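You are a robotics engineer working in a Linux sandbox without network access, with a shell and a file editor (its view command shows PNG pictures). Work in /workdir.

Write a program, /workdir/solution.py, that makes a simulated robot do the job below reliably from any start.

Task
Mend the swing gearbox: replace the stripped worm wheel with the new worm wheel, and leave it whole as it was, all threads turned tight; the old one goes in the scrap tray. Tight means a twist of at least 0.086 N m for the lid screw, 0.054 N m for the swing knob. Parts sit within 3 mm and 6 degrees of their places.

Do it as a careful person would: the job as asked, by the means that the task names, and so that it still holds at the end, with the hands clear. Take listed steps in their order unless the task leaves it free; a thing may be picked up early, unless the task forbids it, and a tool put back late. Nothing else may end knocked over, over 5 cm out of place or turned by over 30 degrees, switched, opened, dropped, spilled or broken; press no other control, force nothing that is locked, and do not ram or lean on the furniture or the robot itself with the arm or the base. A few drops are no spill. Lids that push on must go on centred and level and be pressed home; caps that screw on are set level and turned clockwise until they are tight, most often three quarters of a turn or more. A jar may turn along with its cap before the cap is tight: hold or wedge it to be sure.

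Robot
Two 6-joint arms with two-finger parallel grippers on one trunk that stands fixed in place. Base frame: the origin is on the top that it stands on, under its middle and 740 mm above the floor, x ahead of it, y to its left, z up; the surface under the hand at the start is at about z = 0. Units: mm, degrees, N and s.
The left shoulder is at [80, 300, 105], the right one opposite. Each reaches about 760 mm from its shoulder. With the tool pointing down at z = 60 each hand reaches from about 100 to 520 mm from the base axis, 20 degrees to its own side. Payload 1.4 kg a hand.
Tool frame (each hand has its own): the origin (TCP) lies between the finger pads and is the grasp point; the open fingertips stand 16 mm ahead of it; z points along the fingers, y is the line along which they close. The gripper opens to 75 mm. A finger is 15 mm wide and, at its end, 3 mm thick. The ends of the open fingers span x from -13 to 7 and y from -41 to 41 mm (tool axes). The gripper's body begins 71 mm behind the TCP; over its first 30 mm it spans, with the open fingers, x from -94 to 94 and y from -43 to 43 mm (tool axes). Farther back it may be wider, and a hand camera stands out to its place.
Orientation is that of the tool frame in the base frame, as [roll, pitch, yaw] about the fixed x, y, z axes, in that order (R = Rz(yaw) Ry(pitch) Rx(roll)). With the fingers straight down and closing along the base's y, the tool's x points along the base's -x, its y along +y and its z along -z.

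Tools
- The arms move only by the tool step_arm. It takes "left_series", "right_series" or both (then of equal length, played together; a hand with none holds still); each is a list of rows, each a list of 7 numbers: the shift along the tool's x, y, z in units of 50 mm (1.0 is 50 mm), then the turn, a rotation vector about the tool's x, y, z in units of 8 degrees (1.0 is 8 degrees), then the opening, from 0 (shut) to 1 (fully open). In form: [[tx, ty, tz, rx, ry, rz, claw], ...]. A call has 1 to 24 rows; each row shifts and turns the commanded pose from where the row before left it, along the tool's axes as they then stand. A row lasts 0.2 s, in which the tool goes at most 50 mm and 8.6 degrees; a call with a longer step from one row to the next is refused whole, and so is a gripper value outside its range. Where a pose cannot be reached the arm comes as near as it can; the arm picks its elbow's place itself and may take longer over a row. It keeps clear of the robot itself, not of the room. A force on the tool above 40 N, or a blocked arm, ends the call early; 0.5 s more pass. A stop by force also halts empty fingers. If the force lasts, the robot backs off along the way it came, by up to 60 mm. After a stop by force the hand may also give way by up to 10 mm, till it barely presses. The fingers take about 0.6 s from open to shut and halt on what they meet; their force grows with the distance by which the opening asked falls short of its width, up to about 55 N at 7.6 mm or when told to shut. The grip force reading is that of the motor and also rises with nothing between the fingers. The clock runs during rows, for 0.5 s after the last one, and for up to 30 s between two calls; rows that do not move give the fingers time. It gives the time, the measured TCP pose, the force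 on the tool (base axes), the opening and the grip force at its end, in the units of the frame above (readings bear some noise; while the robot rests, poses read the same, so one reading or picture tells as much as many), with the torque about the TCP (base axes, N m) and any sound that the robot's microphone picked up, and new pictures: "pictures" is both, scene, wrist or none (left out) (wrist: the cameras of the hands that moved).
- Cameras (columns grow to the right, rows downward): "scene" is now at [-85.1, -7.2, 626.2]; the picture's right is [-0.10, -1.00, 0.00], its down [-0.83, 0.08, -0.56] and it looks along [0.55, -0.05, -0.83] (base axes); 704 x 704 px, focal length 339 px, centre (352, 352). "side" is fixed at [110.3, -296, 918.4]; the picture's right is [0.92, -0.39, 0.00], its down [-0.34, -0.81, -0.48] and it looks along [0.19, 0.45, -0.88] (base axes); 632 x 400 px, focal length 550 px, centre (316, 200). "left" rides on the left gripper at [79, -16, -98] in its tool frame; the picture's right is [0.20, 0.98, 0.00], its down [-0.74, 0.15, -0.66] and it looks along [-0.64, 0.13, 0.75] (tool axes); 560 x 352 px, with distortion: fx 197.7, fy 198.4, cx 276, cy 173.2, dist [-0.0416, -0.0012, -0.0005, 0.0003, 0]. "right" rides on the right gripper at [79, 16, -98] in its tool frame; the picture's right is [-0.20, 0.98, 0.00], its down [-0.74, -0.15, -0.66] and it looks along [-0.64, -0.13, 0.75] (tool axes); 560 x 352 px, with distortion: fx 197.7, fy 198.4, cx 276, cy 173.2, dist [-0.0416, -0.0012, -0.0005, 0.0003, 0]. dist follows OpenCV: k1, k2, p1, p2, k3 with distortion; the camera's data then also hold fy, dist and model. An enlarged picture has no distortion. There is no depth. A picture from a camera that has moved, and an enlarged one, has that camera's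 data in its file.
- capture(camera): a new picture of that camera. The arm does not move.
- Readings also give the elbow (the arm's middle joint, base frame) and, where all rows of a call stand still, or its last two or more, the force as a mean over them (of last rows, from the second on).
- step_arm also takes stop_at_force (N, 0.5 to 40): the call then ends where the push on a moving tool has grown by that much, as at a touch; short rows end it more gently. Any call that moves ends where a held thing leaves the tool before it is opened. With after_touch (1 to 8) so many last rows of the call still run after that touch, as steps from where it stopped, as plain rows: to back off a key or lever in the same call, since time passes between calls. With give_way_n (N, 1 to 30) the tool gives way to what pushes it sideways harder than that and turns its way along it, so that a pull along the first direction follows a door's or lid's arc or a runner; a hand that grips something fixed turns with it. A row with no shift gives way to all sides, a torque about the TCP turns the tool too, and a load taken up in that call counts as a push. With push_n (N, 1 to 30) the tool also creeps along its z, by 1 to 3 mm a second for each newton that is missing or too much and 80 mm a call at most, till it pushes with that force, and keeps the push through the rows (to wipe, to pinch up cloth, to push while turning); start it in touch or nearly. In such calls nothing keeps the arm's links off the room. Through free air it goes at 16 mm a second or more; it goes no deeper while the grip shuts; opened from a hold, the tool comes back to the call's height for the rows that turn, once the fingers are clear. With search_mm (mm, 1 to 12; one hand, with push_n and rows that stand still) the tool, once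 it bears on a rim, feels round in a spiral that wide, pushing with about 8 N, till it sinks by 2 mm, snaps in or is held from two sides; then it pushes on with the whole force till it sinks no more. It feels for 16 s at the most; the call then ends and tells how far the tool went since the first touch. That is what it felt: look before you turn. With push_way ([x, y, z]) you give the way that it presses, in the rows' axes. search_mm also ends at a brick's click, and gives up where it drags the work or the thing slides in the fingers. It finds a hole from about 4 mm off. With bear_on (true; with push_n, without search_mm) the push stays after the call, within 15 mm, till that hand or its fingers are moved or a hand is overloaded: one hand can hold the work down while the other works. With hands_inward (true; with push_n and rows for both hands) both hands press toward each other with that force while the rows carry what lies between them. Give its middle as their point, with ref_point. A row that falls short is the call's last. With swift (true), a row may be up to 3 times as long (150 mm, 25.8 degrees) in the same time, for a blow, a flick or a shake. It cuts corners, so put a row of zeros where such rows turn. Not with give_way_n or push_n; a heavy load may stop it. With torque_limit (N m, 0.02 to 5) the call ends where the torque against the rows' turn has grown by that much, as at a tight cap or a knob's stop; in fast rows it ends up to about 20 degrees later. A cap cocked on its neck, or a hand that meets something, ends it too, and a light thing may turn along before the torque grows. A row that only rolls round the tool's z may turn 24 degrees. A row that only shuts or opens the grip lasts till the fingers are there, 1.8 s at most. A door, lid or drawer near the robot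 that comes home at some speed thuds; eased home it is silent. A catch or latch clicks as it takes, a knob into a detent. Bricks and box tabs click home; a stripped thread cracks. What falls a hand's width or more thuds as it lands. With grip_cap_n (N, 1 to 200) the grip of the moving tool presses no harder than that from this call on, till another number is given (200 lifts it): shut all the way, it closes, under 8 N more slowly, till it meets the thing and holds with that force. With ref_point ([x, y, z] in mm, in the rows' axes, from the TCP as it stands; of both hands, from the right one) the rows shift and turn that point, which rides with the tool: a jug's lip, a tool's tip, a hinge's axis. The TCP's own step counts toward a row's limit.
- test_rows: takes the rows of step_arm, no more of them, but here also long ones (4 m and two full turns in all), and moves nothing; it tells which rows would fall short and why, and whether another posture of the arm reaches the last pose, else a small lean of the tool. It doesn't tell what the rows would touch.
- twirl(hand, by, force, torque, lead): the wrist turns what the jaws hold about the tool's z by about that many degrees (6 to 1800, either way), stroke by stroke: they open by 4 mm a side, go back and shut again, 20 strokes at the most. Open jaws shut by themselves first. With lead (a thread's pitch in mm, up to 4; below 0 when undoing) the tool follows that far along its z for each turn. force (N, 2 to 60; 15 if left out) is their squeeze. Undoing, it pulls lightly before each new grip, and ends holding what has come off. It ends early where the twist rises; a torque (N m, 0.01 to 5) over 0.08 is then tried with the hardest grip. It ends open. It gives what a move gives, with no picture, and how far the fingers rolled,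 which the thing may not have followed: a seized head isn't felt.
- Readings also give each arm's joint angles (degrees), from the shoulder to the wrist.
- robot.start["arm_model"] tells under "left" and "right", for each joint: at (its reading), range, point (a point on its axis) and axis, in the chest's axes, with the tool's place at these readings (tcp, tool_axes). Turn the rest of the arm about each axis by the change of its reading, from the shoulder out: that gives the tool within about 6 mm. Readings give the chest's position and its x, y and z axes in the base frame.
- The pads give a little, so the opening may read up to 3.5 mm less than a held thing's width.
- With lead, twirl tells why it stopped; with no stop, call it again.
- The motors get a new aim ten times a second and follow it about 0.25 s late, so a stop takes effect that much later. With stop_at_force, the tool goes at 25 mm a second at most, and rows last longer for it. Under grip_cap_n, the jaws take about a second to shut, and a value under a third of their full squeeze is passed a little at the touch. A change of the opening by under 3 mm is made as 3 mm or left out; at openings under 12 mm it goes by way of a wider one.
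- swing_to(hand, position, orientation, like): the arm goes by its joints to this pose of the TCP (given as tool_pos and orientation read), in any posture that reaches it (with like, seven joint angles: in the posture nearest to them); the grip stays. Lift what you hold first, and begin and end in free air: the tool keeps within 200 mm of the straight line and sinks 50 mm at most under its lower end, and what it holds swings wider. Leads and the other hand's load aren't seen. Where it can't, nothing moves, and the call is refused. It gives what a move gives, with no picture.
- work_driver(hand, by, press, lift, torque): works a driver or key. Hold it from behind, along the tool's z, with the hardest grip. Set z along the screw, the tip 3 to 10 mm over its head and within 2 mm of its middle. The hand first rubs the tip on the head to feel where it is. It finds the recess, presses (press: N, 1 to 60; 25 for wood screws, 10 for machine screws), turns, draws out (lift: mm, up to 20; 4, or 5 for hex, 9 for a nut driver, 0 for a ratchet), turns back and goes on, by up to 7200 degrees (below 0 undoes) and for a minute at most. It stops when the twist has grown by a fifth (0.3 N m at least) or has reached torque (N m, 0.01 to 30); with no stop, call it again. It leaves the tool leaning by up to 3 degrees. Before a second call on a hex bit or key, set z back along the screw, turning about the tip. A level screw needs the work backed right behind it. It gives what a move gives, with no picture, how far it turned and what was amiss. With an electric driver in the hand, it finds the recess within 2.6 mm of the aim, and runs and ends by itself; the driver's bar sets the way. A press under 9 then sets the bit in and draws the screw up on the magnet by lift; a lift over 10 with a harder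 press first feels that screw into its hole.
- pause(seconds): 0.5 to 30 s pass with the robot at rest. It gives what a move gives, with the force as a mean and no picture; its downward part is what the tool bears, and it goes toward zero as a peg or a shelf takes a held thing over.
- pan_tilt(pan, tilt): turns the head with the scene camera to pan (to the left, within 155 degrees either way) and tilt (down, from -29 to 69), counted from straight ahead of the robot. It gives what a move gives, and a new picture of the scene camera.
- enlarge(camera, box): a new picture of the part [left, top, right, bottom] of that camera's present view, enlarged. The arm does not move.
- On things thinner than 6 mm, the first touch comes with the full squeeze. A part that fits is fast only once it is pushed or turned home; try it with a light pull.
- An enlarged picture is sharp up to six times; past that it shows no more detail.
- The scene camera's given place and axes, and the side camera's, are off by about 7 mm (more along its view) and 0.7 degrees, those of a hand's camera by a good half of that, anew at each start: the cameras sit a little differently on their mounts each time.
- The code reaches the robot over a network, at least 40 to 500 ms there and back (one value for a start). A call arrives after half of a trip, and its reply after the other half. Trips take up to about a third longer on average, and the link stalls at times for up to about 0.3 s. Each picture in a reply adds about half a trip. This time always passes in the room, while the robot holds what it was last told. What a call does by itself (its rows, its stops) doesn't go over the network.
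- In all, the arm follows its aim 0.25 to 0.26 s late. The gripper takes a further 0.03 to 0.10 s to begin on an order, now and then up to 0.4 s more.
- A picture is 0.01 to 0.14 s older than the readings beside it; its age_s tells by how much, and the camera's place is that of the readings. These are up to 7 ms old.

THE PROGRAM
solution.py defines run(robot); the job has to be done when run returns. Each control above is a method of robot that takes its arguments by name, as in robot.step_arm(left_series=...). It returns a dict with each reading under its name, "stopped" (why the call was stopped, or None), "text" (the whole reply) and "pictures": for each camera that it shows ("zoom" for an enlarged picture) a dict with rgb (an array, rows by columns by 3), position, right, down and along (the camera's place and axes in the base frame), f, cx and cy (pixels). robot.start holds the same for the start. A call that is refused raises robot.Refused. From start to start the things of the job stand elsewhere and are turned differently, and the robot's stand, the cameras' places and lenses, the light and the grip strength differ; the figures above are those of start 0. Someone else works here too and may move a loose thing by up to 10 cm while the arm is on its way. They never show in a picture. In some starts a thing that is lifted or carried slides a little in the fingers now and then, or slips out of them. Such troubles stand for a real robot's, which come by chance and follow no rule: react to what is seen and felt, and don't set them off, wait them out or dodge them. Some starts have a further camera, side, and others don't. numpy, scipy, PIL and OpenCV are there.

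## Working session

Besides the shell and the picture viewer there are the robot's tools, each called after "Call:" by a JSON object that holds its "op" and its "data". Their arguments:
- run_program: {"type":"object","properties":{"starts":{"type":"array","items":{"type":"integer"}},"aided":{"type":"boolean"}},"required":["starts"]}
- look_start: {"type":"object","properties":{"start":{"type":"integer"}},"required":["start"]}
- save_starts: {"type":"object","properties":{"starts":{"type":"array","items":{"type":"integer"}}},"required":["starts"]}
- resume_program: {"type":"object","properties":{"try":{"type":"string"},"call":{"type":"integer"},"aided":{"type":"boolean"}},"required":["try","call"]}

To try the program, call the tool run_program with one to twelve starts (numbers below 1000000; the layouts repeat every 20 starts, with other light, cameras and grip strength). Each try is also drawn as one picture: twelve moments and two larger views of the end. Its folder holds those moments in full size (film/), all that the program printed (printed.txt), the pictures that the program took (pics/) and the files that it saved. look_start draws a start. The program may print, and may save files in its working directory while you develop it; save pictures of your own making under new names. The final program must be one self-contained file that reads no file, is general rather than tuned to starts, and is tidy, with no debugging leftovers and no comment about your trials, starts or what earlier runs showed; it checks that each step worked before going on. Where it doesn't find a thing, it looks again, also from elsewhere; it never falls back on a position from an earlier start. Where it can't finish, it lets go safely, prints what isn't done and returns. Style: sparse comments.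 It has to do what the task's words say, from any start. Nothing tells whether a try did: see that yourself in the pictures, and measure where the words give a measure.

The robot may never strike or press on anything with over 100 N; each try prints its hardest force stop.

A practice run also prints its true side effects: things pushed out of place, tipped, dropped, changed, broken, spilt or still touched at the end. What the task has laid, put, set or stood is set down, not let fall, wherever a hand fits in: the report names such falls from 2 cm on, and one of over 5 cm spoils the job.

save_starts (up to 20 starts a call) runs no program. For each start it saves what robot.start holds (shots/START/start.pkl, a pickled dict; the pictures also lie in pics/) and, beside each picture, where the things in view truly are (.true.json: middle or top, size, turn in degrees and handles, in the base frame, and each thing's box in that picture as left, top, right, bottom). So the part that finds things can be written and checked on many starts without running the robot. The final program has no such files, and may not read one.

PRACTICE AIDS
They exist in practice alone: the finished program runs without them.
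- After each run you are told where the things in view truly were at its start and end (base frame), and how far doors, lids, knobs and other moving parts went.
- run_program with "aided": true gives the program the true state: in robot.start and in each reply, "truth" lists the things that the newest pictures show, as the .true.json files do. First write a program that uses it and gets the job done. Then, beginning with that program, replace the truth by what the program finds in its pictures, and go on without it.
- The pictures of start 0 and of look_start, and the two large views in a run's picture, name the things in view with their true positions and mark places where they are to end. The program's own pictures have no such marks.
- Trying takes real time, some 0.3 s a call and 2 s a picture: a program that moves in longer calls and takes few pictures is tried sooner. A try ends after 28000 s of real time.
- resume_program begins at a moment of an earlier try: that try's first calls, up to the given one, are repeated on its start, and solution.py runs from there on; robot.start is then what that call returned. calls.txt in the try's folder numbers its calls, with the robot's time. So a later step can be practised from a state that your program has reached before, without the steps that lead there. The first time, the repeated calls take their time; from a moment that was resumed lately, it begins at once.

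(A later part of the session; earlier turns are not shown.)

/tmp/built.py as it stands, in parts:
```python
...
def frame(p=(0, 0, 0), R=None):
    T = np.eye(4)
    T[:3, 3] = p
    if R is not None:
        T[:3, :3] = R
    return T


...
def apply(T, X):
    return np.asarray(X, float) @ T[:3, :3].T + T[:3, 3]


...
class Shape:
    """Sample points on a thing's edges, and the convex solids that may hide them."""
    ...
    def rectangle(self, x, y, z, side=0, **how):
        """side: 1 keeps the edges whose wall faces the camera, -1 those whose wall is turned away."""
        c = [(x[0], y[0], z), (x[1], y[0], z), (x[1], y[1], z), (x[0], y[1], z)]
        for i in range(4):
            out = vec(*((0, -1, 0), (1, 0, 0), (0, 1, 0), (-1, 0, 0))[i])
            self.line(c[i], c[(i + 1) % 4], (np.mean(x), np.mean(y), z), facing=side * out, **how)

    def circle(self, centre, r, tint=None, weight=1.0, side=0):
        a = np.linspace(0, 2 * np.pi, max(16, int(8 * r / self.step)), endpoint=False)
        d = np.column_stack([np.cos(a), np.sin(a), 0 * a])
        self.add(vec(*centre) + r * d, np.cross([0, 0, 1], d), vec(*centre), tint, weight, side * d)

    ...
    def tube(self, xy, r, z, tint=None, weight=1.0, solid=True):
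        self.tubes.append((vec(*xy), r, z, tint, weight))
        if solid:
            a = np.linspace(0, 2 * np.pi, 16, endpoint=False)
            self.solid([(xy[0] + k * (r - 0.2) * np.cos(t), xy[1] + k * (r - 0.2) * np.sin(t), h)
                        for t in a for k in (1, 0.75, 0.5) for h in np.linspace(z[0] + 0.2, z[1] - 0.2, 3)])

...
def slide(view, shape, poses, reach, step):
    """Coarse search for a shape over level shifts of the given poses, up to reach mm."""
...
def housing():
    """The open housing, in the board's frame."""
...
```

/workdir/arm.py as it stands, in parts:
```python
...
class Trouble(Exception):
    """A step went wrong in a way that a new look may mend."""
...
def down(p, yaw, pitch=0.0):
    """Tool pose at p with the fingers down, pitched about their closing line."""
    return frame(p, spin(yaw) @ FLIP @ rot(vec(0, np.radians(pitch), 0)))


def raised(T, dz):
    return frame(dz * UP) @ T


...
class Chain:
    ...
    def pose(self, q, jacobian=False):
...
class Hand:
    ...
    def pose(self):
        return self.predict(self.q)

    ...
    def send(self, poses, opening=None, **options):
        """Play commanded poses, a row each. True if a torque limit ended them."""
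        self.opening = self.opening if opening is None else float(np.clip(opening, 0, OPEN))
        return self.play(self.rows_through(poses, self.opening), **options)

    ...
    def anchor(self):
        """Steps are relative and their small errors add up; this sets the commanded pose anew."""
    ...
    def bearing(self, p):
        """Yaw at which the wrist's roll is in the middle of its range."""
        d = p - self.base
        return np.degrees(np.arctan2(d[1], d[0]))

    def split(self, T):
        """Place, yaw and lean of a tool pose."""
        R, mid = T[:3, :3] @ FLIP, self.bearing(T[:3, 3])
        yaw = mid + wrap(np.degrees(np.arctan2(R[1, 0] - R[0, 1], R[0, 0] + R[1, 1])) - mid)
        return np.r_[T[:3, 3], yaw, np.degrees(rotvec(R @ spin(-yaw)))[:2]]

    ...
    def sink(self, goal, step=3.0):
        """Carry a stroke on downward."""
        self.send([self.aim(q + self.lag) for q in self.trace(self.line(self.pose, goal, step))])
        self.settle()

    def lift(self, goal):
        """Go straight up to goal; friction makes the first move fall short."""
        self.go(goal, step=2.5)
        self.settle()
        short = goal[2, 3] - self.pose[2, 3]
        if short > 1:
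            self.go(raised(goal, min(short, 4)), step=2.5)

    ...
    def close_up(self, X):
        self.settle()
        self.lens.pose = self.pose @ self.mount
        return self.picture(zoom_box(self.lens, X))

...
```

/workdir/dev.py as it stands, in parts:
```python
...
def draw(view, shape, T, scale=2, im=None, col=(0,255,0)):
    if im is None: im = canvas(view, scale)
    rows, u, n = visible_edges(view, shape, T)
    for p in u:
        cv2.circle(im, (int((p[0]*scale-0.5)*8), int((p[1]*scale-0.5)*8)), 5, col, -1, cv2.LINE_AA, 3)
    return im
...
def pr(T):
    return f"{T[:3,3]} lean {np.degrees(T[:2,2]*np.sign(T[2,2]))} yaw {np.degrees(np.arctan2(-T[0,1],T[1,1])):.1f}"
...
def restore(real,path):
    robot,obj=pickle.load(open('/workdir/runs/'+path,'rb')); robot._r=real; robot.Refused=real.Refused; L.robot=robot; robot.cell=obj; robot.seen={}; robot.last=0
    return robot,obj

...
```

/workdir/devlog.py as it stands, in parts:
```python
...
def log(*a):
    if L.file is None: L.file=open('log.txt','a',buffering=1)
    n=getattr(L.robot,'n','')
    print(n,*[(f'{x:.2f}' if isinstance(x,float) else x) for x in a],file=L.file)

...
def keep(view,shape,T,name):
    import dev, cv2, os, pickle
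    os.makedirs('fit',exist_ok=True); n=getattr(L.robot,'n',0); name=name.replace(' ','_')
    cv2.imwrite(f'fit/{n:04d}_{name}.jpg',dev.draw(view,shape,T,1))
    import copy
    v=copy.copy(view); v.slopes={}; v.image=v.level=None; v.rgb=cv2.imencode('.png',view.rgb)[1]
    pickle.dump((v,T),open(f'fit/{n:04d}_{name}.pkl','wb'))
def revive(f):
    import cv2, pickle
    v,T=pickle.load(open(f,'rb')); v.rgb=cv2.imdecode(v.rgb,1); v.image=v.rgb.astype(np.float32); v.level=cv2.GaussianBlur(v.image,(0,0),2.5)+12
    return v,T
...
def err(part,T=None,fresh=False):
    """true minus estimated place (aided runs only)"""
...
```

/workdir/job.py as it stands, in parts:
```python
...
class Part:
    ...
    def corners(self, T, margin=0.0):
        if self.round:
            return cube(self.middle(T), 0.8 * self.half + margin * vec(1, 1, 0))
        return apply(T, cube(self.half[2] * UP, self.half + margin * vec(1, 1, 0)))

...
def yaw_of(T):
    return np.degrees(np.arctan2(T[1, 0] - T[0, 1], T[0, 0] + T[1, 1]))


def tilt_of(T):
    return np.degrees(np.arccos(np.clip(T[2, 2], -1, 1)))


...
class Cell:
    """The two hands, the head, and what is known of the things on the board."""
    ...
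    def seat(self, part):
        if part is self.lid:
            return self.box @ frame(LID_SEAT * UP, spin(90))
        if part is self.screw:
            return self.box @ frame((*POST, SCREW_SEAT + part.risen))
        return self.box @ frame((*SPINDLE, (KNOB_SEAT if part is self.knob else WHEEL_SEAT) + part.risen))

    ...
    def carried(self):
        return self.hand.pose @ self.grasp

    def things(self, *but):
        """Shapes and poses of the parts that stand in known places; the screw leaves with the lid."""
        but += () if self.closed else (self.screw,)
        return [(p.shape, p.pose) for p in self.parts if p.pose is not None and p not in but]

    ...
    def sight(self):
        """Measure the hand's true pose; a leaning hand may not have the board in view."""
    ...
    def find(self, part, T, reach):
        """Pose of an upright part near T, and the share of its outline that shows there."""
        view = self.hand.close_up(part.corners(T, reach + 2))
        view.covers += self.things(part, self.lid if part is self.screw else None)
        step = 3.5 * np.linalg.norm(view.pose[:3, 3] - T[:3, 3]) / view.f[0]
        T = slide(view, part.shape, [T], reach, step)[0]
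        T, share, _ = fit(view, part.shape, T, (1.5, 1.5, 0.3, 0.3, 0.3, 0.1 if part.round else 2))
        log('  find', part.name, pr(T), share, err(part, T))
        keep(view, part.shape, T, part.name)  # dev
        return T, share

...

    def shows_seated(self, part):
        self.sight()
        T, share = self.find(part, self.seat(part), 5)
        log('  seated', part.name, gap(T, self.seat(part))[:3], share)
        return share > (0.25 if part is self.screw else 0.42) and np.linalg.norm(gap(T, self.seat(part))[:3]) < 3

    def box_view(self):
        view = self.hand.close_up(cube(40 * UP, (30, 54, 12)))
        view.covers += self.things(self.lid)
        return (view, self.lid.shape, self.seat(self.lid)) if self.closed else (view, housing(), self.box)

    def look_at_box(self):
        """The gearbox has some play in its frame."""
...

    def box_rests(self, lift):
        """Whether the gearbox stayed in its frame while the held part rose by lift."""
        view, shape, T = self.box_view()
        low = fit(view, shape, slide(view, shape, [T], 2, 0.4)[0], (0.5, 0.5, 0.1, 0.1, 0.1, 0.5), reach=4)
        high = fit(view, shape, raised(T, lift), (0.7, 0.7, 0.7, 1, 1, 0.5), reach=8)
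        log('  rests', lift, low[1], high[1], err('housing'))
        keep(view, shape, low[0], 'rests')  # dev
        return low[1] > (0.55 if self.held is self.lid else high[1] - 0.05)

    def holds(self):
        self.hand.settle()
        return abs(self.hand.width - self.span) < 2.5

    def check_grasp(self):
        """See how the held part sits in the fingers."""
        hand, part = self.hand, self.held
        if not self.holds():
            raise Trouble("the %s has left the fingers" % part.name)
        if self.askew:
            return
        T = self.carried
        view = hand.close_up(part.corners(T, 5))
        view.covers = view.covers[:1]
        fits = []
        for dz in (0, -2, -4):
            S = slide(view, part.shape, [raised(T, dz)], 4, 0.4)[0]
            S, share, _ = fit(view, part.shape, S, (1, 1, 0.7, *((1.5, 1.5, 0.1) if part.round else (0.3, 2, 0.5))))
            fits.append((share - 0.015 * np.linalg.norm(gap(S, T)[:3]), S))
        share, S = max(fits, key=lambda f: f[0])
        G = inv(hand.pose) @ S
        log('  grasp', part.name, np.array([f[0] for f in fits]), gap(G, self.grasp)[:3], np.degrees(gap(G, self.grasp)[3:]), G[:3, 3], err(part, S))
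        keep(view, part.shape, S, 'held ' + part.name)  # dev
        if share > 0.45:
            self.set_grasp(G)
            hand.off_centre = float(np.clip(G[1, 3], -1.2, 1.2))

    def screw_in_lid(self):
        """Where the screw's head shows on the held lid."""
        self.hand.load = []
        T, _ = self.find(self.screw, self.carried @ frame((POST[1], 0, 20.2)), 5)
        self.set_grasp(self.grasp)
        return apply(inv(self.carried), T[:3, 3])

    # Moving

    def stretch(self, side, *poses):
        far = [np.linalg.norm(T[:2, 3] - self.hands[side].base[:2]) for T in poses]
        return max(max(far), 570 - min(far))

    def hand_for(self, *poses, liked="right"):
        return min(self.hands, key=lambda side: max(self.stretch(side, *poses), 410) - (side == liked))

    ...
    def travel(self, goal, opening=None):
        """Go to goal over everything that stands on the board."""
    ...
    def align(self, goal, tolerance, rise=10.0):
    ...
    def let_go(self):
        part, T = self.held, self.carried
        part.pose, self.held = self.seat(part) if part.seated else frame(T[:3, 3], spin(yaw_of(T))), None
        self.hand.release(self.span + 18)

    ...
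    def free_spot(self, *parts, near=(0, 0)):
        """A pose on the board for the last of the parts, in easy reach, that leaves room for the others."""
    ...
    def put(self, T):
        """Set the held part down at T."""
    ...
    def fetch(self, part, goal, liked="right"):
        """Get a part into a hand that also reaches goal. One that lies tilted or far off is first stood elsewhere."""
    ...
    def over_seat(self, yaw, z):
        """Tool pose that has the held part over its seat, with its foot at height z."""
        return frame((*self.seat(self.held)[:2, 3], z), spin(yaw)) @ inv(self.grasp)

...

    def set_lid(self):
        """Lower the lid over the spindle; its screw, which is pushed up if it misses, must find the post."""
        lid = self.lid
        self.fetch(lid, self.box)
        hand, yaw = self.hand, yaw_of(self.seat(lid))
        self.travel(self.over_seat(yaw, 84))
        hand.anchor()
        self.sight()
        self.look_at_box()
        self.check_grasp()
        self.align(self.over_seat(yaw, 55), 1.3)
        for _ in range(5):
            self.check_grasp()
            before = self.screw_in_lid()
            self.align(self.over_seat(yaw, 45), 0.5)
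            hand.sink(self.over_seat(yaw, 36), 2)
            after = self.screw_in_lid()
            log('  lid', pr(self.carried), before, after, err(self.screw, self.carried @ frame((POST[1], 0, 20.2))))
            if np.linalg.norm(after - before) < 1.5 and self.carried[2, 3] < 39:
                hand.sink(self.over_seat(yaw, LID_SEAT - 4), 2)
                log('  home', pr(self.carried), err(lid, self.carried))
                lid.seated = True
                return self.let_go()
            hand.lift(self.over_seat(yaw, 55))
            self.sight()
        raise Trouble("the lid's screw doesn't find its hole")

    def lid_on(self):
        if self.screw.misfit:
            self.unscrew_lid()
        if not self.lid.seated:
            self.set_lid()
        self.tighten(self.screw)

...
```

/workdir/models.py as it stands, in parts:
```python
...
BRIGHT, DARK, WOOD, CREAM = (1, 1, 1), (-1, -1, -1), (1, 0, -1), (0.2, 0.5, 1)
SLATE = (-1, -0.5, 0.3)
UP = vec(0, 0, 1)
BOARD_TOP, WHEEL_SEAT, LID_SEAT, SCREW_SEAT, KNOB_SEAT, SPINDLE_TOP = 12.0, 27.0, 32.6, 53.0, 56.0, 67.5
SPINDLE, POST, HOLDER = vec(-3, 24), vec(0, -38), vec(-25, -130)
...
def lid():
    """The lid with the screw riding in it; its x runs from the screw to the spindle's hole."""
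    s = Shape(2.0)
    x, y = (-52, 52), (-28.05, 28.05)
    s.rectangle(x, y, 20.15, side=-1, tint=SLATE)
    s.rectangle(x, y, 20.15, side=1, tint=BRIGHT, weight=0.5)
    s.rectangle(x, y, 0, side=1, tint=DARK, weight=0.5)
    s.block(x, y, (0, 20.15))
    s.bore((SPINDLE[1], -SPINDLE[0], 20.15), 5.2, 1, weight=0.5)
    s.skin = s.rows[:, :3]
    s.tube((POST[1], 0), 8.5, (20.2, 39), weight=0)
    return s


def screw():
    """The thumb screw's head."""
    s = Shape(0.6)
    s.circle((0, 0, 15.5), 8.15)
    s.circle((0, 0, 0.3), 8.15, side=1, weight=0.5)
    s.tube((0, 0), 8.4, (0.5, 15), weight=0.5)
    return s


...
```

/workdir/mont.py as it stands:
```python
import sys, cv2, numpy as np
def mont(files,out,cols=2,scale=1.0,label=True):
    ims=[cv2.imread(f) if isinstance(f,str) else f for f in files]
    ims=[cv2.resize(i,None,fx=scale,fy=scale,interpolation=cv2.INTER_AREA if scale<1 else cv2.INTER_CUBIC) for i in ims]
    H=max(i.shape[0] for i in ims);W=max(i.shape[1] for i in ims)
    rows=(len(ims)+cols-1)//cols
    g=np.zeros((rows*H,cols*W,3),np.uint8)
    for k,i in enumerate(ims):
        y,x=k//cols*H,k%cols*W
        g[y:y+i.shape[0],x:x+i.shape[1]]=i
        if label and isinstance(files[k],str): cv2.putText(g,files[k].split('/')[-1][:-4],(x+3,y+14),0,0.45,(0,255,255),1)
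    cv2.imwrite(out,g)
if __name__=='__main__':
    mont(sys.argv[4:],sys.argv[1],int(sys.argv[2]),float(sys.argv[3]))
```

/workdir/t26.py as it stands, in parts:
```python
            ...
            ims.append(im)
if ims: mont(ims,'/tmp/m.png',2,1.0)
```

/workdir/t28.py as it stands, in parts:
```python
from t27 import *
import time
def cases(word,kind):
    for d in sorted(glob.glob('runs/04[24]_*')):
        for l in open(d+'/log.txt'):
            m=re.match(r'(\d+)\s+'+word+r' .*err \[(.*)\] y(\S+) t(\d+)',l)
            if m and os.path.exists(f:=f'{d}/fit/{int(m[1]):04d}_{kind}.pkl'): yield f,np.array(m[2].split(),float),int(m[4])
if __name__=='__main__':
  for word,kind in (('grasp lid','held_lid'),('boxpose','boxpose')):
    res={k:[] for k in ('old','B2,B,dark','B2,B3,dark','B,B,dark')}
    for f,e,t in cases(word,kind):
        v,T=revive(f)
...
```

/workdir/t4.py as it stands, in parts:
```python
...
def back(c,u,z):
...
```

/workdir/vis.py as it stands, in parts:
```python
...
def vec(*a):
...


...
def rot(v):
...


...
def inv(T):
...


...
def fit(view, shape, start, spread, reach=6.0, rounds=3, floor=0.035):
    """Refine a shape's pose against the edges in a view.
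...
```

```bash
cd /workdir; python3 - <<'E'
s=open('models.py').read()
s=s.replace("SLATE = (-1, -0.5, 0.3)","SLATE, BLUISH = (-1, -0.5, 0.3), (-1, -0.1, 0.85)")
s=s.replace("s.rectangle(x, y, 20.15, side=-1, tint=SLATE)\n    s.rectangle(x, y, 20.15, side=1, tint=BRIGHT, weight=0.5)","s.rectangle(x, y, 20.15, side=-1, tint=BLUISH)\n    s.rectangle(x, y, 20.15, side=1, tint=(-1, 0, 1), weight=0.5)")
open('models.py','w').write(s)
E
cat > t29.py <<'E'
from t28 import *
c=Cell(None); rng=np.random.default_rng(1)
def old(v,part,tool,G):
    T=tool@G; fits=[]
    for dz in (0,-2,-4):
        S = slide(v, part.shape, [raised(T, dz)], 4, 0.4)[0]
        S, share, _ = fit(v, part.shape, S, (1, 1, 0.7, *((1.5, 1.5, 0.1) if part.round else (0.3, 2, 0.5))))
        fits.append((share - 0.015 * np.linalg.norm(gap(S, T)[:3]), S))
    return max(fits,key=lambda f:f[0])
def new(v,part,tool,G):
    T=tool@G; fits=[]
    for pitch in (0,-4,4):
        starts=[tool@frame(dz*UP,rot(vec(0,np.radians(pitch),0)))@G for dz in (0,2,4)]
        for S in slide(v,part.shape,starts,4,0.4)[:2 if pitch else 3]:
            S, share, _ = fit(v, part.shape, S, (1, 1, 0.7, *((1.5, 1.5, 0.1) if part.round else (0.3, 2, 0.5))))
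            d=gap(S,T); fits.append((share - 0.015 * np.linalg.norm(d[:3])-0.01*np.degrees(np.linalg.norm(d[3:])), S))
    return max(fits,key=lambda f:f[0])
for word,kind,part in (('grasp lid','held_lid',c.lid),('grasp new','held_new_worm_wheel',c.new),('grasp swing','held_swing_knob',c.knob)):
  if word.split()[1] not in sys.argv: continue
  res={}
  for f,e,t in list(cases(word,kind))[-45:]:
    v,T=revive(f); tool=v.covers[0][1]; true=apply(T,MID[part.name]*UP)+e; G=inv(tool)@T
    P=frame((rng.normal(0,1),0,rng.uniform(-2.5,0)),rot(vec(0,np.radians(rng.normal(0,2.5)),0)))
    for name,fn in (('old',old),('new',new)):
      for pert,GG in (('same',G),('pert',P@G)):
        sh,S=fn(v,part,tool,GG); r=(sh,*(true-apply(S,MID[part.name]*UP)),tilt_of(S)-t); res.setdefault(name+pert,[]).append(r)
        if '044_start22' in f and part is c.lid and pert=='same': print(f[-18:],name,np.array(r))
  print(kind)
  for k,r in res.items():
    r=np.array(r); print(f'  {k:10s} n {len(r)} share {r[:,0].mean():.2f} min {r[:,0].min():.2f} err mean {r[:,1:].mean(0)} sd {r[:,1:].std(0)} max {np.abs(r[:,1:]).max(0)}')
E
sed -i '1a import sys' t29.py; (python3 t29.py lid > /tmp/a.txt & python3 t29.py new swing > /tmp/b.txt; wait); cat /tmp/a.txt /tmp/b.txt
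```

```text
/0276_held_lid.pkl old [ 0.86 -0.34  0.06  0.39 -0.52]
/0276_held_lid.pkl new [ 0.85 -0.34  0.06  0.39 -0.52]
/0411_held_lid.pkl old [ 0.82  0.17  0.13 -0.35  0.32]
/0411_held_lid.pkl new [ 0.81  0.17  0.13 -0.35  0.32]
/0419_held_lid.pkl old [ 0.82 -0.44 -0.05  0.09  0.62]
/0419_held_lid.pkl new [ 0.8  -0.44 -0.05  0.09  0.62]
/0444_held_lid.pkl old [ 0.86  0.09 -0.4   0.09  0.36]
/0444_held_lid.pkl new [ 0.85  0.09 -0.4   0.09  0.36]
held_lid
  oldsame    n 45 share 0.81 min 0.65 err mean [ 0.14 -0.02  0.11  0.09] sd [0.4  0.44 0.5  0.48] max [1.48 1.39 2.25 1.82]
  oldpert    n 45 share 0.75 min 0.42 err mean [0.15 0.2  0.12 0.45] sd [0.47 1.16 0.86 1.31] max [1.48 4.69 3.42 5.83]
  newsame    n 45 share 0.81 min 0.65 err mean [ 0.14 -0.03  0.12  0.09] sd [0.4  0.44 0.5  0.48] max [1.48 1.39 2.25 1.82]
  newpert    n 45 share 0.77 min 0.49 err mean [ 0.16 -0.05  0.14  0.14] sd [0.4  0.53 0.69 0.46] max [1.47 2.05 3.29 1.81]
held_new_worm_wheel
  oldsame    n 31 share 0.68 min 0.55 err mean [ 0.07 -0.06  0.54  0.04] sd [0.39 0.39 0.51 0.6 ] max [0.93 0.97 1.5  1.81]
  oldpert    n 31 share 0.66 min 0.52 err mean [ 0.05 -0.06  0.54  0.11] sd [0.38 0.38 0.53 0.81] max [0.99 0.87 1.32 3.13]
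  newsame    n 31 share 0.68 min 0.55 err mean [ 0.07 -0.06  0.53  0.04] sd [0.4  0.38 0.5  0.61] max [0.93 1.   1.49 1.81]
  newpert    n 31 share 0.65 min 0.52 err mean [ 0.1  -0.02  0.46  0.21] sd [0.44 0.39 0.59 0.88] max [1.26 0.87 1.45 3.13]
held_swing_knob
  oldsame    n 40 share 0.89 min 0.71 err mean [ 0.17 -0.15  0.28  0.05] sd [0.52 0.42 0.46 0.41] max [1.24 1.   0.99 0.82]
  oldpert    n 40 share 0.82 min 0.57 err mean [ 0.25 -0.12  0.13  0.37] sd [0.84 0.51 1.01 1.04] max [2.87 1.38 3.39 3.8 ]
  newsame    n 40 share 0.89 min 0.71 err mean [ 0.17 -0.15  0.28  0.05] sd [0.52 0.42 0.46 0.4 ] max [1.31 1.   0.99 0.82]
  newpert    n 40 share 0.84 min 0.68 err mean [ 0.17 -0.14  0.26  0.05] sd [0.51 0.42 0.44 0.41] max [1.28 1.01 0.98 0.84]
```

```bash
cd /workdir; python3 - <<'E'
s=open('job.py').read()
a=s.index("        fits = []\n        for dz in (0, -2, -4):"); b=s.index("        share, S = max(fits")
s=s[:a]+'''        fits, spread = [], (1, 1, 0.7, *((1.5, 1.5, 0.1) if part.round else (0.3, 2, 0.5)))
        for pitch in (0, -4, 4):
            slips = [frame(dz * UP, rot(vec(0, np.radians(pitch), 0))) for dz in (0, 2, 4)]
            for S in slide(view, part.shape, [hand.pose @ slip @ self.grasp for slip in slips], 4, 0.4)[:2 if pitch else 3]:
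                S, share, _ = fit(view, part.shape, S, spread)
                change = gap(S, T)
                fits.append((share - 0.015 * np.linalg.norm(change[:3]) - 0.6 * np.linalg.norm(change[3:]), S))
'''+s[b:]
s=s.replace("log('  grasp', part.name, np.array([f[0] for f in fits]),","log('  grasp', part.name, float(share),")
open('job.py','w').write(s)
import glob,cv2
from mont import mont
fs=sorted(glob.glob('runs/044_start23/fit/*lid_screw.jpg'))[:4]+[sorted(glob.glob(f'runs/044_start{s}/fit/*lid_screw.jpg'))[k] for s in (20,21,25,27) for k in (0,1,-1)]
mont([cv2.imread(f)[20:332,130:430] for f in fs],'/tmp/m.png',6,0.85)
print([f[-26:-14] for f in fs])
E
```

```text
['t23/fit/0429', 't23/fit/0435', 't23/fit/0442', 't23/fit/0464', 't20/fit/0432', 't20/fit/0442', 't20/fit/0554', 't21/fit/0413', 't21/fit/0423', 't21/fit/0556', 't25/fit/0453', 't25/fit/0463', 't25/fit/0571', 't27/fit/0410', 't27/fit/0424', 't27/fit/0532']
```

View /tmp/m.png

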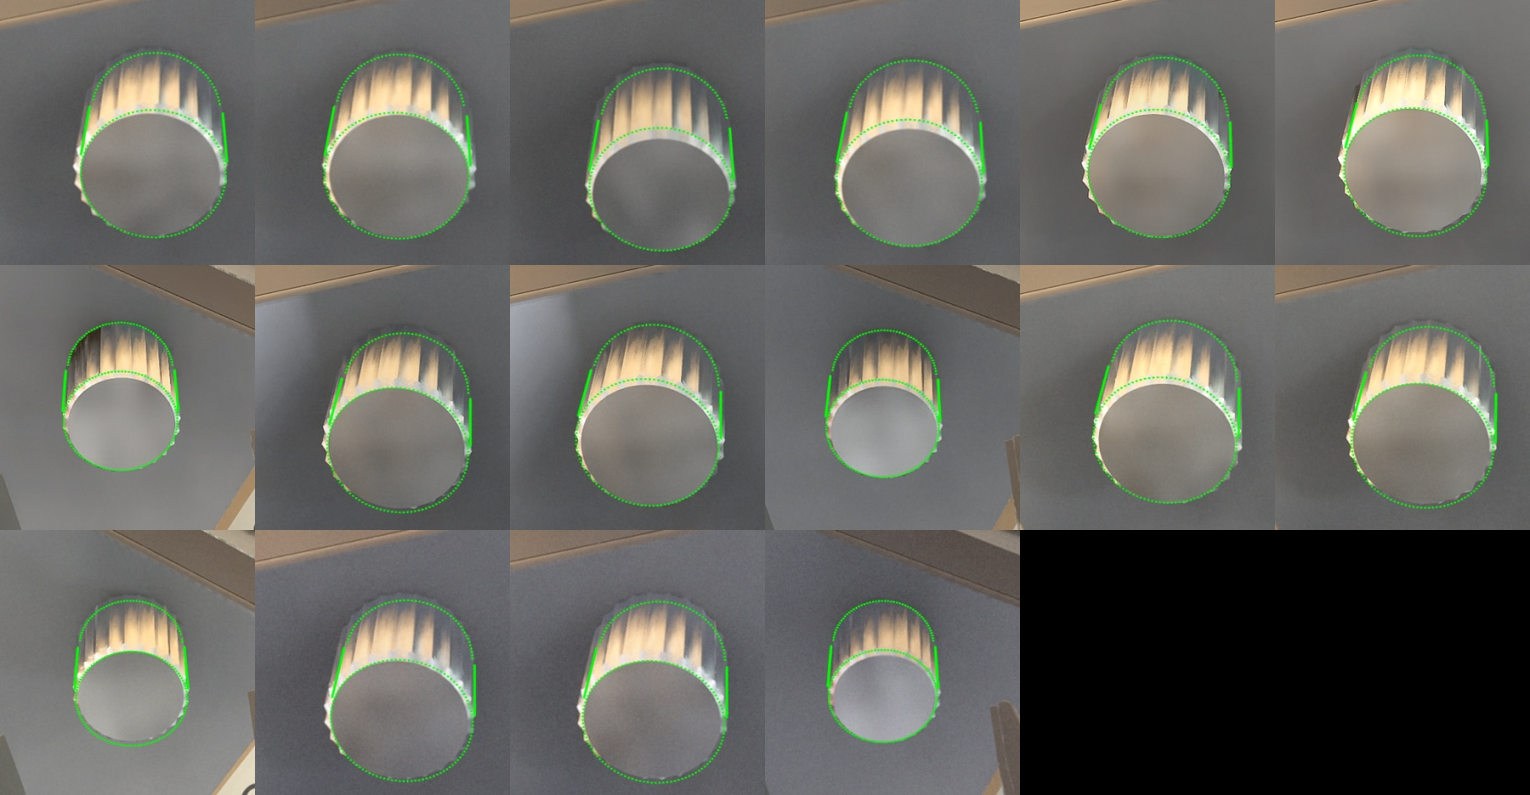

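```bash
cd /workdir; cat > t30.py <<'E'
from t28 import *
import sys
def top(r):
    s=Shape(0.6); s.circle((0,0,15.5),r,side=1,tint=DARK); s.circle((0,0,15.5),r,side=-1,weight=0.6); return s
cs=list(cases('find lid screw','lid_screw')); print(len(cs))
for r in (7.3,7.5,7.7):
    s=top(r); res=[]
    for f,e,t in cs:
        v,T=revive(f); true=apply(T,1.9*UP)+e; step=3.5*np.linalg.norm(v.pose[:3,3]-T[:3,3])/v.f[0]
        S=slide(v,s,[T],3,step/2)[0]; S,sh,_=fit(v,s,S,(3,3,3,0.3,0.3,0.1),reach=6)
        res.append((sh,*(true-apply(S,1.9*UP)),t))
    res=np.array(res); ok=res[:,4]<8
    print(r,'share',np.sort(res[ok,0])[[0,1,2,5,len(res)//2]],'err med',np.median(res[ok,1:4],0),'sd',res[ok,1:4].std(0),'tipped',res[~ok][:,0])
E
python3 t30.py
```

```text
69
7.3 share [0.34 0.37 0.37 0.45 0.91] err med [ 0.71  1.76 -4.42] sd [1.35 1.62 2.05] tipped [0.23 0.25 0.25]
7.5 share [0.35 0.56 0.58 0.65 0.91] err med [ 0.47  0.76 -2.54] sd [0.98 0.95 1.07] tipped [0.29 0.31 0.33]
7.7 share [0.35 0.57 0.59 0.72 0.92] err med [ 0.08 -0.41 -0.41] sd [0.73 0.76 0.68] tipped [0.29 0.3  0.32]
```

```bash
cd /workdir; cat > t31.py <<'E'
from t28 import *
from mont import mont
def top(r):
    s=Shape(0.6); s.circle((0,0,15.5),r,side=1); s.circle((0,0,15.5),r,side=-1,weight=0.6); return s
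def top2(r):
    s=Shape(0.6); s.circle((0,0,15.5),r,side=1,tint=DARK); s.circle((0,0,15.5),r,side=-1,weight=0.6); return s
cs=list(cases('find lid screw','lid_screw')); ims=[]
for s in (top(7.73),top2(7.73)):
    res=[]
    for f,e,t in cs:
        v,T=revive(f); true=apply(T,1.9*UP)+e; step=3.5*np.linalg.norm(v.pose[:3,3]-T[:3,3])/v.f[0]
        fits=[fit(v,s,S,(3,3,3,1.5,1.5,0.1),reach=6) for S in slide(v,s,[raised(T,dz) for dz in (-3,0,3,6)],5,step)]
        S,sh,_=max(fits,key=lambda f:f[1])
        res.append((sh,*(true-apply(S,1.9*UP)),t))
        if (sh<0.7 or np.abs(res[-1][1:4]).max()>2) and s.rows[0,9]!=0: ims.append(draw(v,s,S,1)[20:332,130:430]); print(f,np.array(res[-1]))
    res=np.array(res); ok=res[:,4]<8
    print('share',np.sort(res[ok,0])[[0,1,2,5,len(res)//2]],'err med',np.median(res[ok,1:4],0),'sd',res[ok,1:4].std(0),'tipped',res[~ok][:,0])
mont(ims,'/tmp/m.png',6,0.7)
E
python3 t31.py
```

```text
share [0.72 0.81 0.83 0.86 0.93] err med [ 0.15 -0.62  0.  ] sd [0.54 0.58 0.38] tipped [0.38 0.37 0.39]
runs/042_start10/fit/0521_lid_screw.pkl [ 0.94  2.42 -3.75 -0.33  0.  ]
runs/044_start22/fit/0438_lid_screw.pkl [ 0.29  0.54  2.22  6.26 34.  ]
runs/044_start22/fit/0445_lid_screw.pkl [ 0.33  2.04  4.52  3.7  34.  ]
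runs/044_start22/fit/0475_lid_screw.pkl [ 0.34  0.45  1.62  6.21 35.  ]
runs/044_start34/fit/0564_lid_screw.pkl [ 0.4   3.94  0.92 -5.98  0.  ]
share [0.4  0.7  0.72 0.84 0.93] err med [ 0.14 -0.66 -0.01] sd [0.7  0.62 0.81] tipped [0.29 0.33 0.34]
```

View /tmp/m.png

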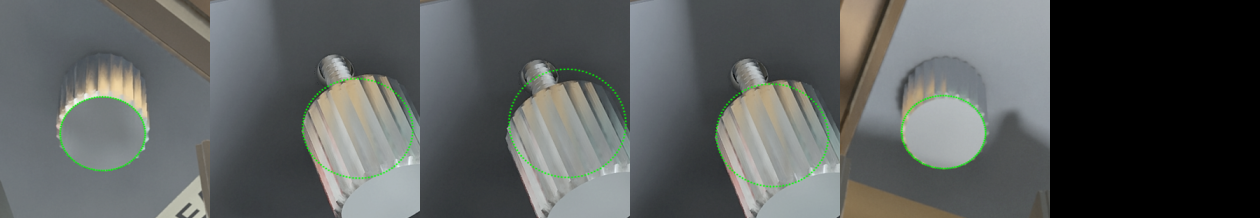

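```bash
cd /workdir; grep -h "LANDED lid" runs/043_*/log.txt | cut -c1-150; grep -H "  rests" runs/0[34]*/log.txt | grep -vE "housing \[ ?-?[01]\.  ?-?[012]\.  ?-?[01]\.\] t[01]$" | cut -c1-120 | head -20; ls runs/*/fit/*rests.pkl | wc -l
```

```text
418 LANDED lid [ 39. -89.  35.] -94.00 15 True from [ -3.48   2.44 -67.5 ] [  36. -134.   40.] 45
415 LANDED lid [ 49. -50.  33.] -126.00 25 True from [  6.6   -0.31 -69.26] [ 36. -87.  46.] 55
417 LANDED lid [119. -55.  22.] -92.00 0 True from [ -1.07   4.48 -45.13] [117. -93.  35.] 0
429 LANDED lid [ 97. -95.  22.] -131.00 0 True from [  3.93   4.24 -44.98] [  73. -123.   35.] 0
415 LANDED lid [ 45. -94.  33.] -101.00 24 True from [ 18.14   1.22 -67.83] [  48. -134.   46.] 54
428 LANDED lid [108. -74.  22.] -105.00 0 True from [ 12.77  -4.02 -78.46] [  98. -110.   35.] 0
426 LANDED lid [ 87. -21.  22.] -74.00 0 True from [ 22.49   9.02 -80.84] [ 98. -57.  35.] 0
425 LANDED lid [  58. -135.   22.] -91.00 0 True from [  0.03   7.58 -78.97] [  57. -173.   35.] 0
416 LANDED lid [ 49. -51.  33.] -128.00 25 True from [  2.6    1.64 -67.96] [ 34. -88.  46.] 55
402 LANDED lid [  58. -115.   22.] -90.00 0 True from [  1.31   6.65 -78.82] [  59. -153.   35.] 0
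406 LANDED lid [ 79. -72.  22.] -128.00 0 True from [  0.3    4.79 -79.88] [  55. -101.   35.] 0
404 LANDED lid [ 64. -78.  22.] -141.00 0 True from [  1.62   2.45 -79.64] [  34. -102.   35.] 0
166
```

```bash
cd /workdir; cat > t32.py <<'E'
from t28 import *
c=Cell(None); H=housing(); out={}
def test(v,shape,T):
    S,sh,_=max((fit(v,shape,S,(0.7,0.7,0.2,0.2,0.2,0.6),reach=6) for S in (T,slide(v,shape,[T],2,0.4)[0])),key=lambda f:f[1])
    return sh,np.linalg.norm(gap(S,T)[:3])
for d in sorted(glob.glob('runs/04[24]_*')):
    for l in open(d+'/log.txt'):
        m=re.match(r'(\d+)\s+rests (\S+)',l)
        if not m: continue
        fs=[f for k in (0,1) if os.path.exists(f:=f'{d}/fit/{int(m[1])-k:04d}_rests.pkl')]
        v,T=revive(fs[0]); closed=T[2,3]>20; lift=float(m[2])
        shape,T=(c.lid.shape,c.seat(c.lid)) if closed else (H,np.eye(4))
        key=('closed' if closed else 'open')+str(9 if lift<15 else 20 if lift<30 else 44 if lift<47 else 50)
        out.setdefault(key,[]).append((*test(v,shape,T),*test(v,shape,raised(T,-min(lift,20)))))
for k,r in out.items():
    r=np.array(r); print(k,len(r),'rest share',np.sort(r[:,0])[:4],'moved',np.sort(r[:,1])[-3:],'| lifted',[f'{a:.2f}/{b:.1f}' for a,b in sorted(r[:,2:].tolist())[-6:]])
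E
python3 t32.py
```

```text
closed9 25 rest share [0.73 0.76 0.77 0.77] moved [0.84 0.84 0.93] | lifted ['0.59/1.7', '0.60/0.7', '0.60/0.3', '0.60/1.5', '0.60/2.0', '0.61/2.0']
closed20 20 rest share [0.81 0.86 0.88 0.92] moved [0.76 0.84 0.96] | lifted ['0.53/2.0', '0.53/2.4', '0.53/2.1', '0.54/3.0', '0.55/2.2', '0.58/3.2']
open44 21 rest share [0.64 0.69 0.74 0.79] moved [0.79 0.8  0.83] | lifted ['0.62/0.3', '0.62/0.6', '0.66/0.4', '0.67/0.2', '0.67/0.5', '0.69/0.2']
open9 20 rest share [0.63 0.63 0.67 0.67] moved [0.95 0.96 1.  ] | lifted ['0.67/3.0', '0.69/2.2', '0.71/0.6', '0.72/2.7', '0.76/3.3', '0.79/2.8']
open50 20 rest share [0.74 0.8  0.81 0.83] moved [0.78 0.91 0.97] | lifted ['0.52/0.4', '0.53/0.1', '0.55/0.3', '0.57/0.2', '0.59/0.8', '0.61/0.4']
```

```bash
cd /workdir; python3 - <<'E'
s=open('models.py').read()
def rep(a,b):
    global s
    assert s.count(a)==1,(a,s.count(a)); s=s.replace(a,b)
rep('''    s.circle((0, 0, 15.5), 8.15)
    s.circle((0, 0, 0.3), 8.15, side=1, weight=0.5)
    s.tube((0, 0), 8.4, (0.5, 15), weight=0.5)
''','''    s.circle((0, 0, 15.5), 7.73, side=1)
    s.circle((0, 0, 15.5), 7.73, side=-1, weight=0.6)
    s.tube((0, 0), 8.4, (0.5, 14.5), weight=0)
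''')
open('models.py','w').write(s)
s=open('job.py').read()
rep("self.things(part, self.lid if part is self.screw else None)","self.things(part)")
a=s.index("    def shows_seated"); b=s.index("    def box_view")
s=s[:a]+'''    def screw_rise(self, T):
        """How far the screw stands above T, by the size of its head in the picture; infinite if it has tipped."""
        view, shape = self.hand.close_up(self.screw.corners(raised(T, 2), 7)), self.screw.shape
        view.covers = []
        starts = slide(view, shape, [raised(T, dz) for dz in (-3, 0, 3, 6)], 5, 0.4)
        S, share, _ = max((fit(view, shape, S, (3, 3, 3, 1.5, 1.5, 0.1)) for S in starts), key=lambda f: f[1])
        log('  screw', gap(S, T)[:3], share, err(self.screw, S))
        keep(view, shape, S, 'screw')  # dev
        return S[2, 3] - T[2, 3] if share > 0.55 else np.inf

    def screw_hangs(self):
        """Whether the screw sits right in the held lid: it may rise only from the start of its thread."""
        T = self.carried @ frame((POST[1], 0, 20.2))
        return self.screw_rise(raised(T, max(0, SCREW_SEAT + self.screw.length - T[2, 3]))) < 2

    def shows_seated(self, part):
        self.sight()
        seat = self.seat(part)
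        if part is self.screw:
            return self.screw_rise(seat) < 1.8
        T, share = self.find(part, seat, 5)
        log('  seated', part.name, gap(T, seat)[:3], share)
        return share > 0.42 and np.linalg.norm(gap(T, seat)[:3]) < 3 and (part is not self.lid or self.shows_seated(self.screw))

'''+s[b:]
a=s.index("    def box_rests"); b=s.index("    def holds")
s=s[:a]+'''    def box_rests(self, lift):
        """Whether the gearbox stayed in its frame while the held part rose by lift."""
        view, shape, T = self.box_view()

        def match(T):
            starts = (T, slide(view, shape, [T], 2, 0.4)[0])
            fits = [fit(view, shape, S, (0.7, 0.7, 0.2, 0.2, 0.2, 0.6)) for S in starts]
            return max(share - 0.1 * max(0, np.linalg.norm(gap(S, T)[:3]) - 1) for S, share, _ in fits)
        log('  rests', lift, match(T), match(raised(T, lift)), err('housing'))
        keep(view, shape, T, 'rests')  # dev
        return match(T) > (0.52 if self.held is self.lid else max(0.5, match(raised(T, lift)) - 0.05))

'''+s[b:]
a=s.index("    def screw_in_lid"); b=s.index("    # Moving")
s=s[:a]+s[b:]
a=s.index("    def set_lid"); b=s.index("    def lid_on")
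s=s[:a]+'''    def right_screw(self):
        """Set the lid down and nudge its tipped screw from two sides, so that it drops back."""
        hand, lid = self.hand, self.lid
        self.put(self.free_spot(lid))
        p = apply(lid.pose, (POST[1], 0, 44))
        for roll in (-45, 45):
            goal = down(p, hand.bearing(p) + roll)
            self.travel(raised(goal, 25), 62)
            self.sight()
            self.align(goal, 1.5)
            for opening in (*np.linspace(58, 20, 8), 20, 20, 62, 62):
                hand.send([hand.command], opening)
        hand.go(raised(hand.pose, 25))

    def set_lid(self):
        """Lower the lid over the spindle; its screw, which is pushed up if it misses, must find the post."""
        lid = self.lid
        self.fetch(lid, self.box)
        hand, yaw = self.hand, yaw_of(self.seat(lid))
        for _ in range(4):
            self.travel(self.over_seat(yaw, 84))
            hand.anchor()
            self.sight()
            self.look_at_box()
            self.check_grasp()
            if not self.screw_hangs():
                self.right_screw()
                raise Trouble("the screw had tipped in the lid")
            self.align(self.over_seat(yaw, 56), 1.3)
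            self.check_grasp()
            self.align(self.over_seat(yaw, 46), 0.5)
            for z in (39, 36, LID_SEAT - 4):
                hand.sink(self.over_seat(yaw, z), 2)
                self.sight()
                self.check_grasp()
                log('  lid', pr(self.carried), err(lid, self.carried))
                if not self.screw_hangs():
                    break
            else:
                if self.carried[2, 3] < LID_SEAT + 2:
                    lid.seated = True
                    return self.let_go()
            hand.lift(raised(hand.pose, 25))
        raise Trouble("the lid doesn't go home")

'''+s[b:]
open('job.py','w').write(s)
s=open('dev.py').read()
s+='''
def fresh(c):
    import job
    n=job.Cell(None)
    for p,q in zip(c.parts,n.parts): p.shape=q.shape
    for h in c.hands.values(): h.robot=c.robot
'''
open('dev.py','w').write(s)
E
ls runs/044_start21/ck* runs/044_start20/ck*
cat > solution.py <<'E'
import sys
sys.path.insert(0,'/workdir')
import cv2; cv2.setNumThreads(1)
from job import *
from dev import *
import glob
def run(real):
    robot,c=restore(real,glob.glob('/workdir/runs/044_start21/ck_*_lid_on.pkl')[0][14:]); fresh(c)
    lid=c.lid; c.fetch(lid,c.box); hand,yaw=c.hand,yaw_of(c.seat(lid))
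    for off in ((0,-2.0),(2.2,0),(0,2.6),(-2.5,1),(0,-3)):
        c.travel(c.over_seat(yaw,84)); hand.anchor(); c.sight(); c.look_at_box(); c.check_grasp()
        ok=c.screw_hangs(); log('HANGS',ok)
        if not ok:
            c.right_screw(); c.fetch(lid,c.box); continue
        A=frame((*off,0))
        c.align(c.over_seat(yaw,56),1.3); c.check_grasp(); c.align(A@c.over_seat(yaw,46),0.5)
        for z in (39,36):
            hand.sink(A@c.over_seat(yaw,z),2); c.sight(); c.check_grasp(); ok=c.screw_hangs(); log('LID',off,z,pr(c.carried),ok)
        hand.lift(raised(hand.pose,25))
    c.travel(c.over_seat(yaw,84)); c.sight(); c.check_grasp(); log('HANGS',c.screw_hangs())
E
```

```text
runs/044_start20/ck_0000_survey.pkl
runs/044_start20/ck_0004_knob_off.pkl
runs/044_start20/ck_0157_lid_off.pkl
runs/044_start20/ck_0294_old_out.pkl
runs/044_start20/ck_0351_new_in.pkl
runs/044_start20/ck_0392_lid_on.pkl
runs/044_start20/ck_0554_knob_on.pkl
runs/044_start20/ck_0710_rest.pkl
runs/044_start21/ck_0000_survey.pkl
runs/044_start21/ck_0004_knob_off.pkl
runs/044_start21/ck_0161_lid_off.pkl
runs/044_start21/ck_0290_old_out.pkl
runs/044_start21/ck_0335_new_in.pkl
runs/044_start21/ck_0385_lid_on.pkl
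runs/044_start21/ck_0556_knob_on.pkl
runs/044_start21/ck_0712_rest.pkl
```

Call:
{"op": "resume_program", "data": {"try": "runs/044_start21", "call": 385, "aided": true}}

```text
start 21: the program ran to its end; ended at 1013 s after 230 calls; force stops 0; side effects: gb case was pushed out of place; gb lid is still touched; picture: runs/045_start21/film.png
truly, at the start (base frame, mm): new worm wheel middle [303.0, 138.0, 23.0], turned -99.0 degrees; gearbox lid middle [270.0, -95.0, 43.0], turned -90.0 degrees; lid screw middle [270.0, -133.0, 55.0], turned -90.0 degrees; swing knob middle [267.0, -71.0, 69.0], turned -90.0 degrees; scrap top [373.0, -34.0, 16.0], turned -31.0 degrees; gearbox board middle [315.0, -95.0, 13.0], turned -90.0 degrees; gearbox housing middle [270.0, -88.0, 40.0], turned -90.0 degrees; gearbox leaflet middle [595.0, -95.0, 133.0], turned -90.0 degrees; scrap tray middle [373.0, -34.0, 23.0], turned -31.0 degrees
truly, at the end (base frame, mm): new worm wheel middle [266.0, -70.0, 77.0], turned -36.0 degrees; gearbox lid middle [269.0, -93.0, 89.0], turned -90.0 degrees; lid screw middle [270.0, -130.0, 103.0], turned -94.0 degrees; swing knob middle [222.0, 11.0, 25.0], turned -165.0 degrees; stripped worm wheel middle [371.0, -34.0, 27.0], turned -112.0 degrees; scrap top [373.0, -34.0, 16.0], turned -31.0 degrees; gearbox housing middle [269.0, -87.0, 81.0], turned -90.0 degrees; gearbox board middle [315.0, -95.0, 13.0], turned -90.0 degrees; scrap tray middle [373.0, -34.0, 23.0], turned -31.0 degrees; gearbox leaflet middle [595.0, -95.0, 133.0], turned -90.0 degrees
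```

```bash
cd /workdir; grep -E "HANGS|LID|screw|>>|TROUBLE|boxpose" runs/045_start21/log.txt | cut -c1-190; cat runs/045_start21/printed.txt | tail -5
```

```text
407   boxpose 0.82 [ 0.34 -0.35  0.01] lean [ 0.02 -0.03] yaw -0.1 
409   screw [-0.68  0.08  0.73] 0.93 | err [-0.  -0.6  0.4] y-97 t1
409 HANGS True
445   screw [-0.86  1.03  0.71] 0.95 | err [ 0.6 -0.   0.3] y-98 t1
445 LID (0, -2.0) 39 [ 1.2  -1.73 38.36] lean [ 0.23 -0.66] yaw 89.9 True
450   screw [-0.57  1.09 -0.47] 0.89 | err [-0.4  0.1  0.2] y-94 t0
450 LID (0, -2.0) 36 [ 0.71 -0.94 34.49] lean [ 0.67 -0.65] yaw 90.0 True
459   boxpose 0.28 [-0.64  0.12 -0.  ] lean [-0.04  0.  ] yaw -0.4 
461   screw [-0.24  1.41  1.14] 0.95 | err [ 0.2 -0.8 -0.3] y-94 t4
461 HANGS True
489   screw [-1.11  0.75  1.19] 0.94 | err [0.5 0.1 0.2] y-94 t4
489 LID (2.2, 0) 39 [ 3.02 -0.83 43.63] lean [-0.45 -0.1 ] yaw 89.8 True
494   screw [-0.83  0.89  0.87] 0.95 | err [ 0.1 -0.7  0.1] y-94 t4
494 LID (2.2, 0) 36 [ 3.22 -1.21 43.83] lean [-0.54  0.12] yaw 89.7 True
503   boxpose 0.39 [-0.44  0.13  0.01] lean [-0.02  0.06] yaw -0.5 
505   screw [-0.79  1.26  1.04] 0.96 | err [ 0.2 -0.6  0.3] y-93 t4
505 HANGS True
529   screw [-0.66  1.2   1.12] 0.96 | err [ 0.1 -0.2  0.2] y-94 t3
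529 LID (0, 2.6) 39 [ 0.37  1.94 39.71] lean [ 0.4  -0.13] yaw 90.1 True
534   screw [-0.74 -0.06  0.84] 0.95 | err [ 0.1 -0.6  0.5] y-94 t1
534 LID (0, 2.6) 36 [ 0.41  1.65 36.61] lean [ 0.39 -0.08] yaw 90.1 True
543   boxpose 0.35 [-0.68 -0.99  0.01] lean [-0.05  0.  ] yaw -0.3 
545   screw [-0.52  1.5   0.97] 0.96 | err [ 0.6 -1.2  0.4] y-94 t4
545 HANGS True
561   screw [1.15 0.44 1.49] 0.92 | err [ 0.1 -0.8  0.1] y-94 t4
561 LID (-2.5, 1) 39 [-2.38  0.39 43.47] lean [ 0.02 -0.17] yaw 89.9 True
566   screw [1.13 0.55 1.69] 0.88 | err [ 0.2 -0.6  0.1] y-94 t4
566 LID (-2.5, 1) 36 [-2.47  0.09 43.22] lean [ 0.15 -0.17] yaw 89.9 True
575   boxpose 0.24 [ 0.56 -0.05  0.  ] lean [0.02 0.  ] yaw -0.5 
577   screw [0.76 1.3  0.93] 0.91 | err [ 0.2 -0.3  0.8] y-94 t5
577 HANGS True
601   screw [0.19 1.42 2.5 ] 0.91 | err [-0.3 -0.4  0.2] y-94 t4
601 LID (0, -3) 39 [ 0.08 -4.22 43.07] lean [0.03 0.23] yaw 90.1 False
606   screw [0.05 1.44 2.75] 0.97 | err [ 0.6 -0.2  0.5] y-94 t6
606 LID (0, -3) 36 [ 0.34 -4.01 41.49] lean [-0.16  1.72] yaw 90.1 False
615   screw [0.28 1.54 0.94] 0.99 | err [ 0.1 -0.4  0.4] y-94 t4
615 HANGS True
```

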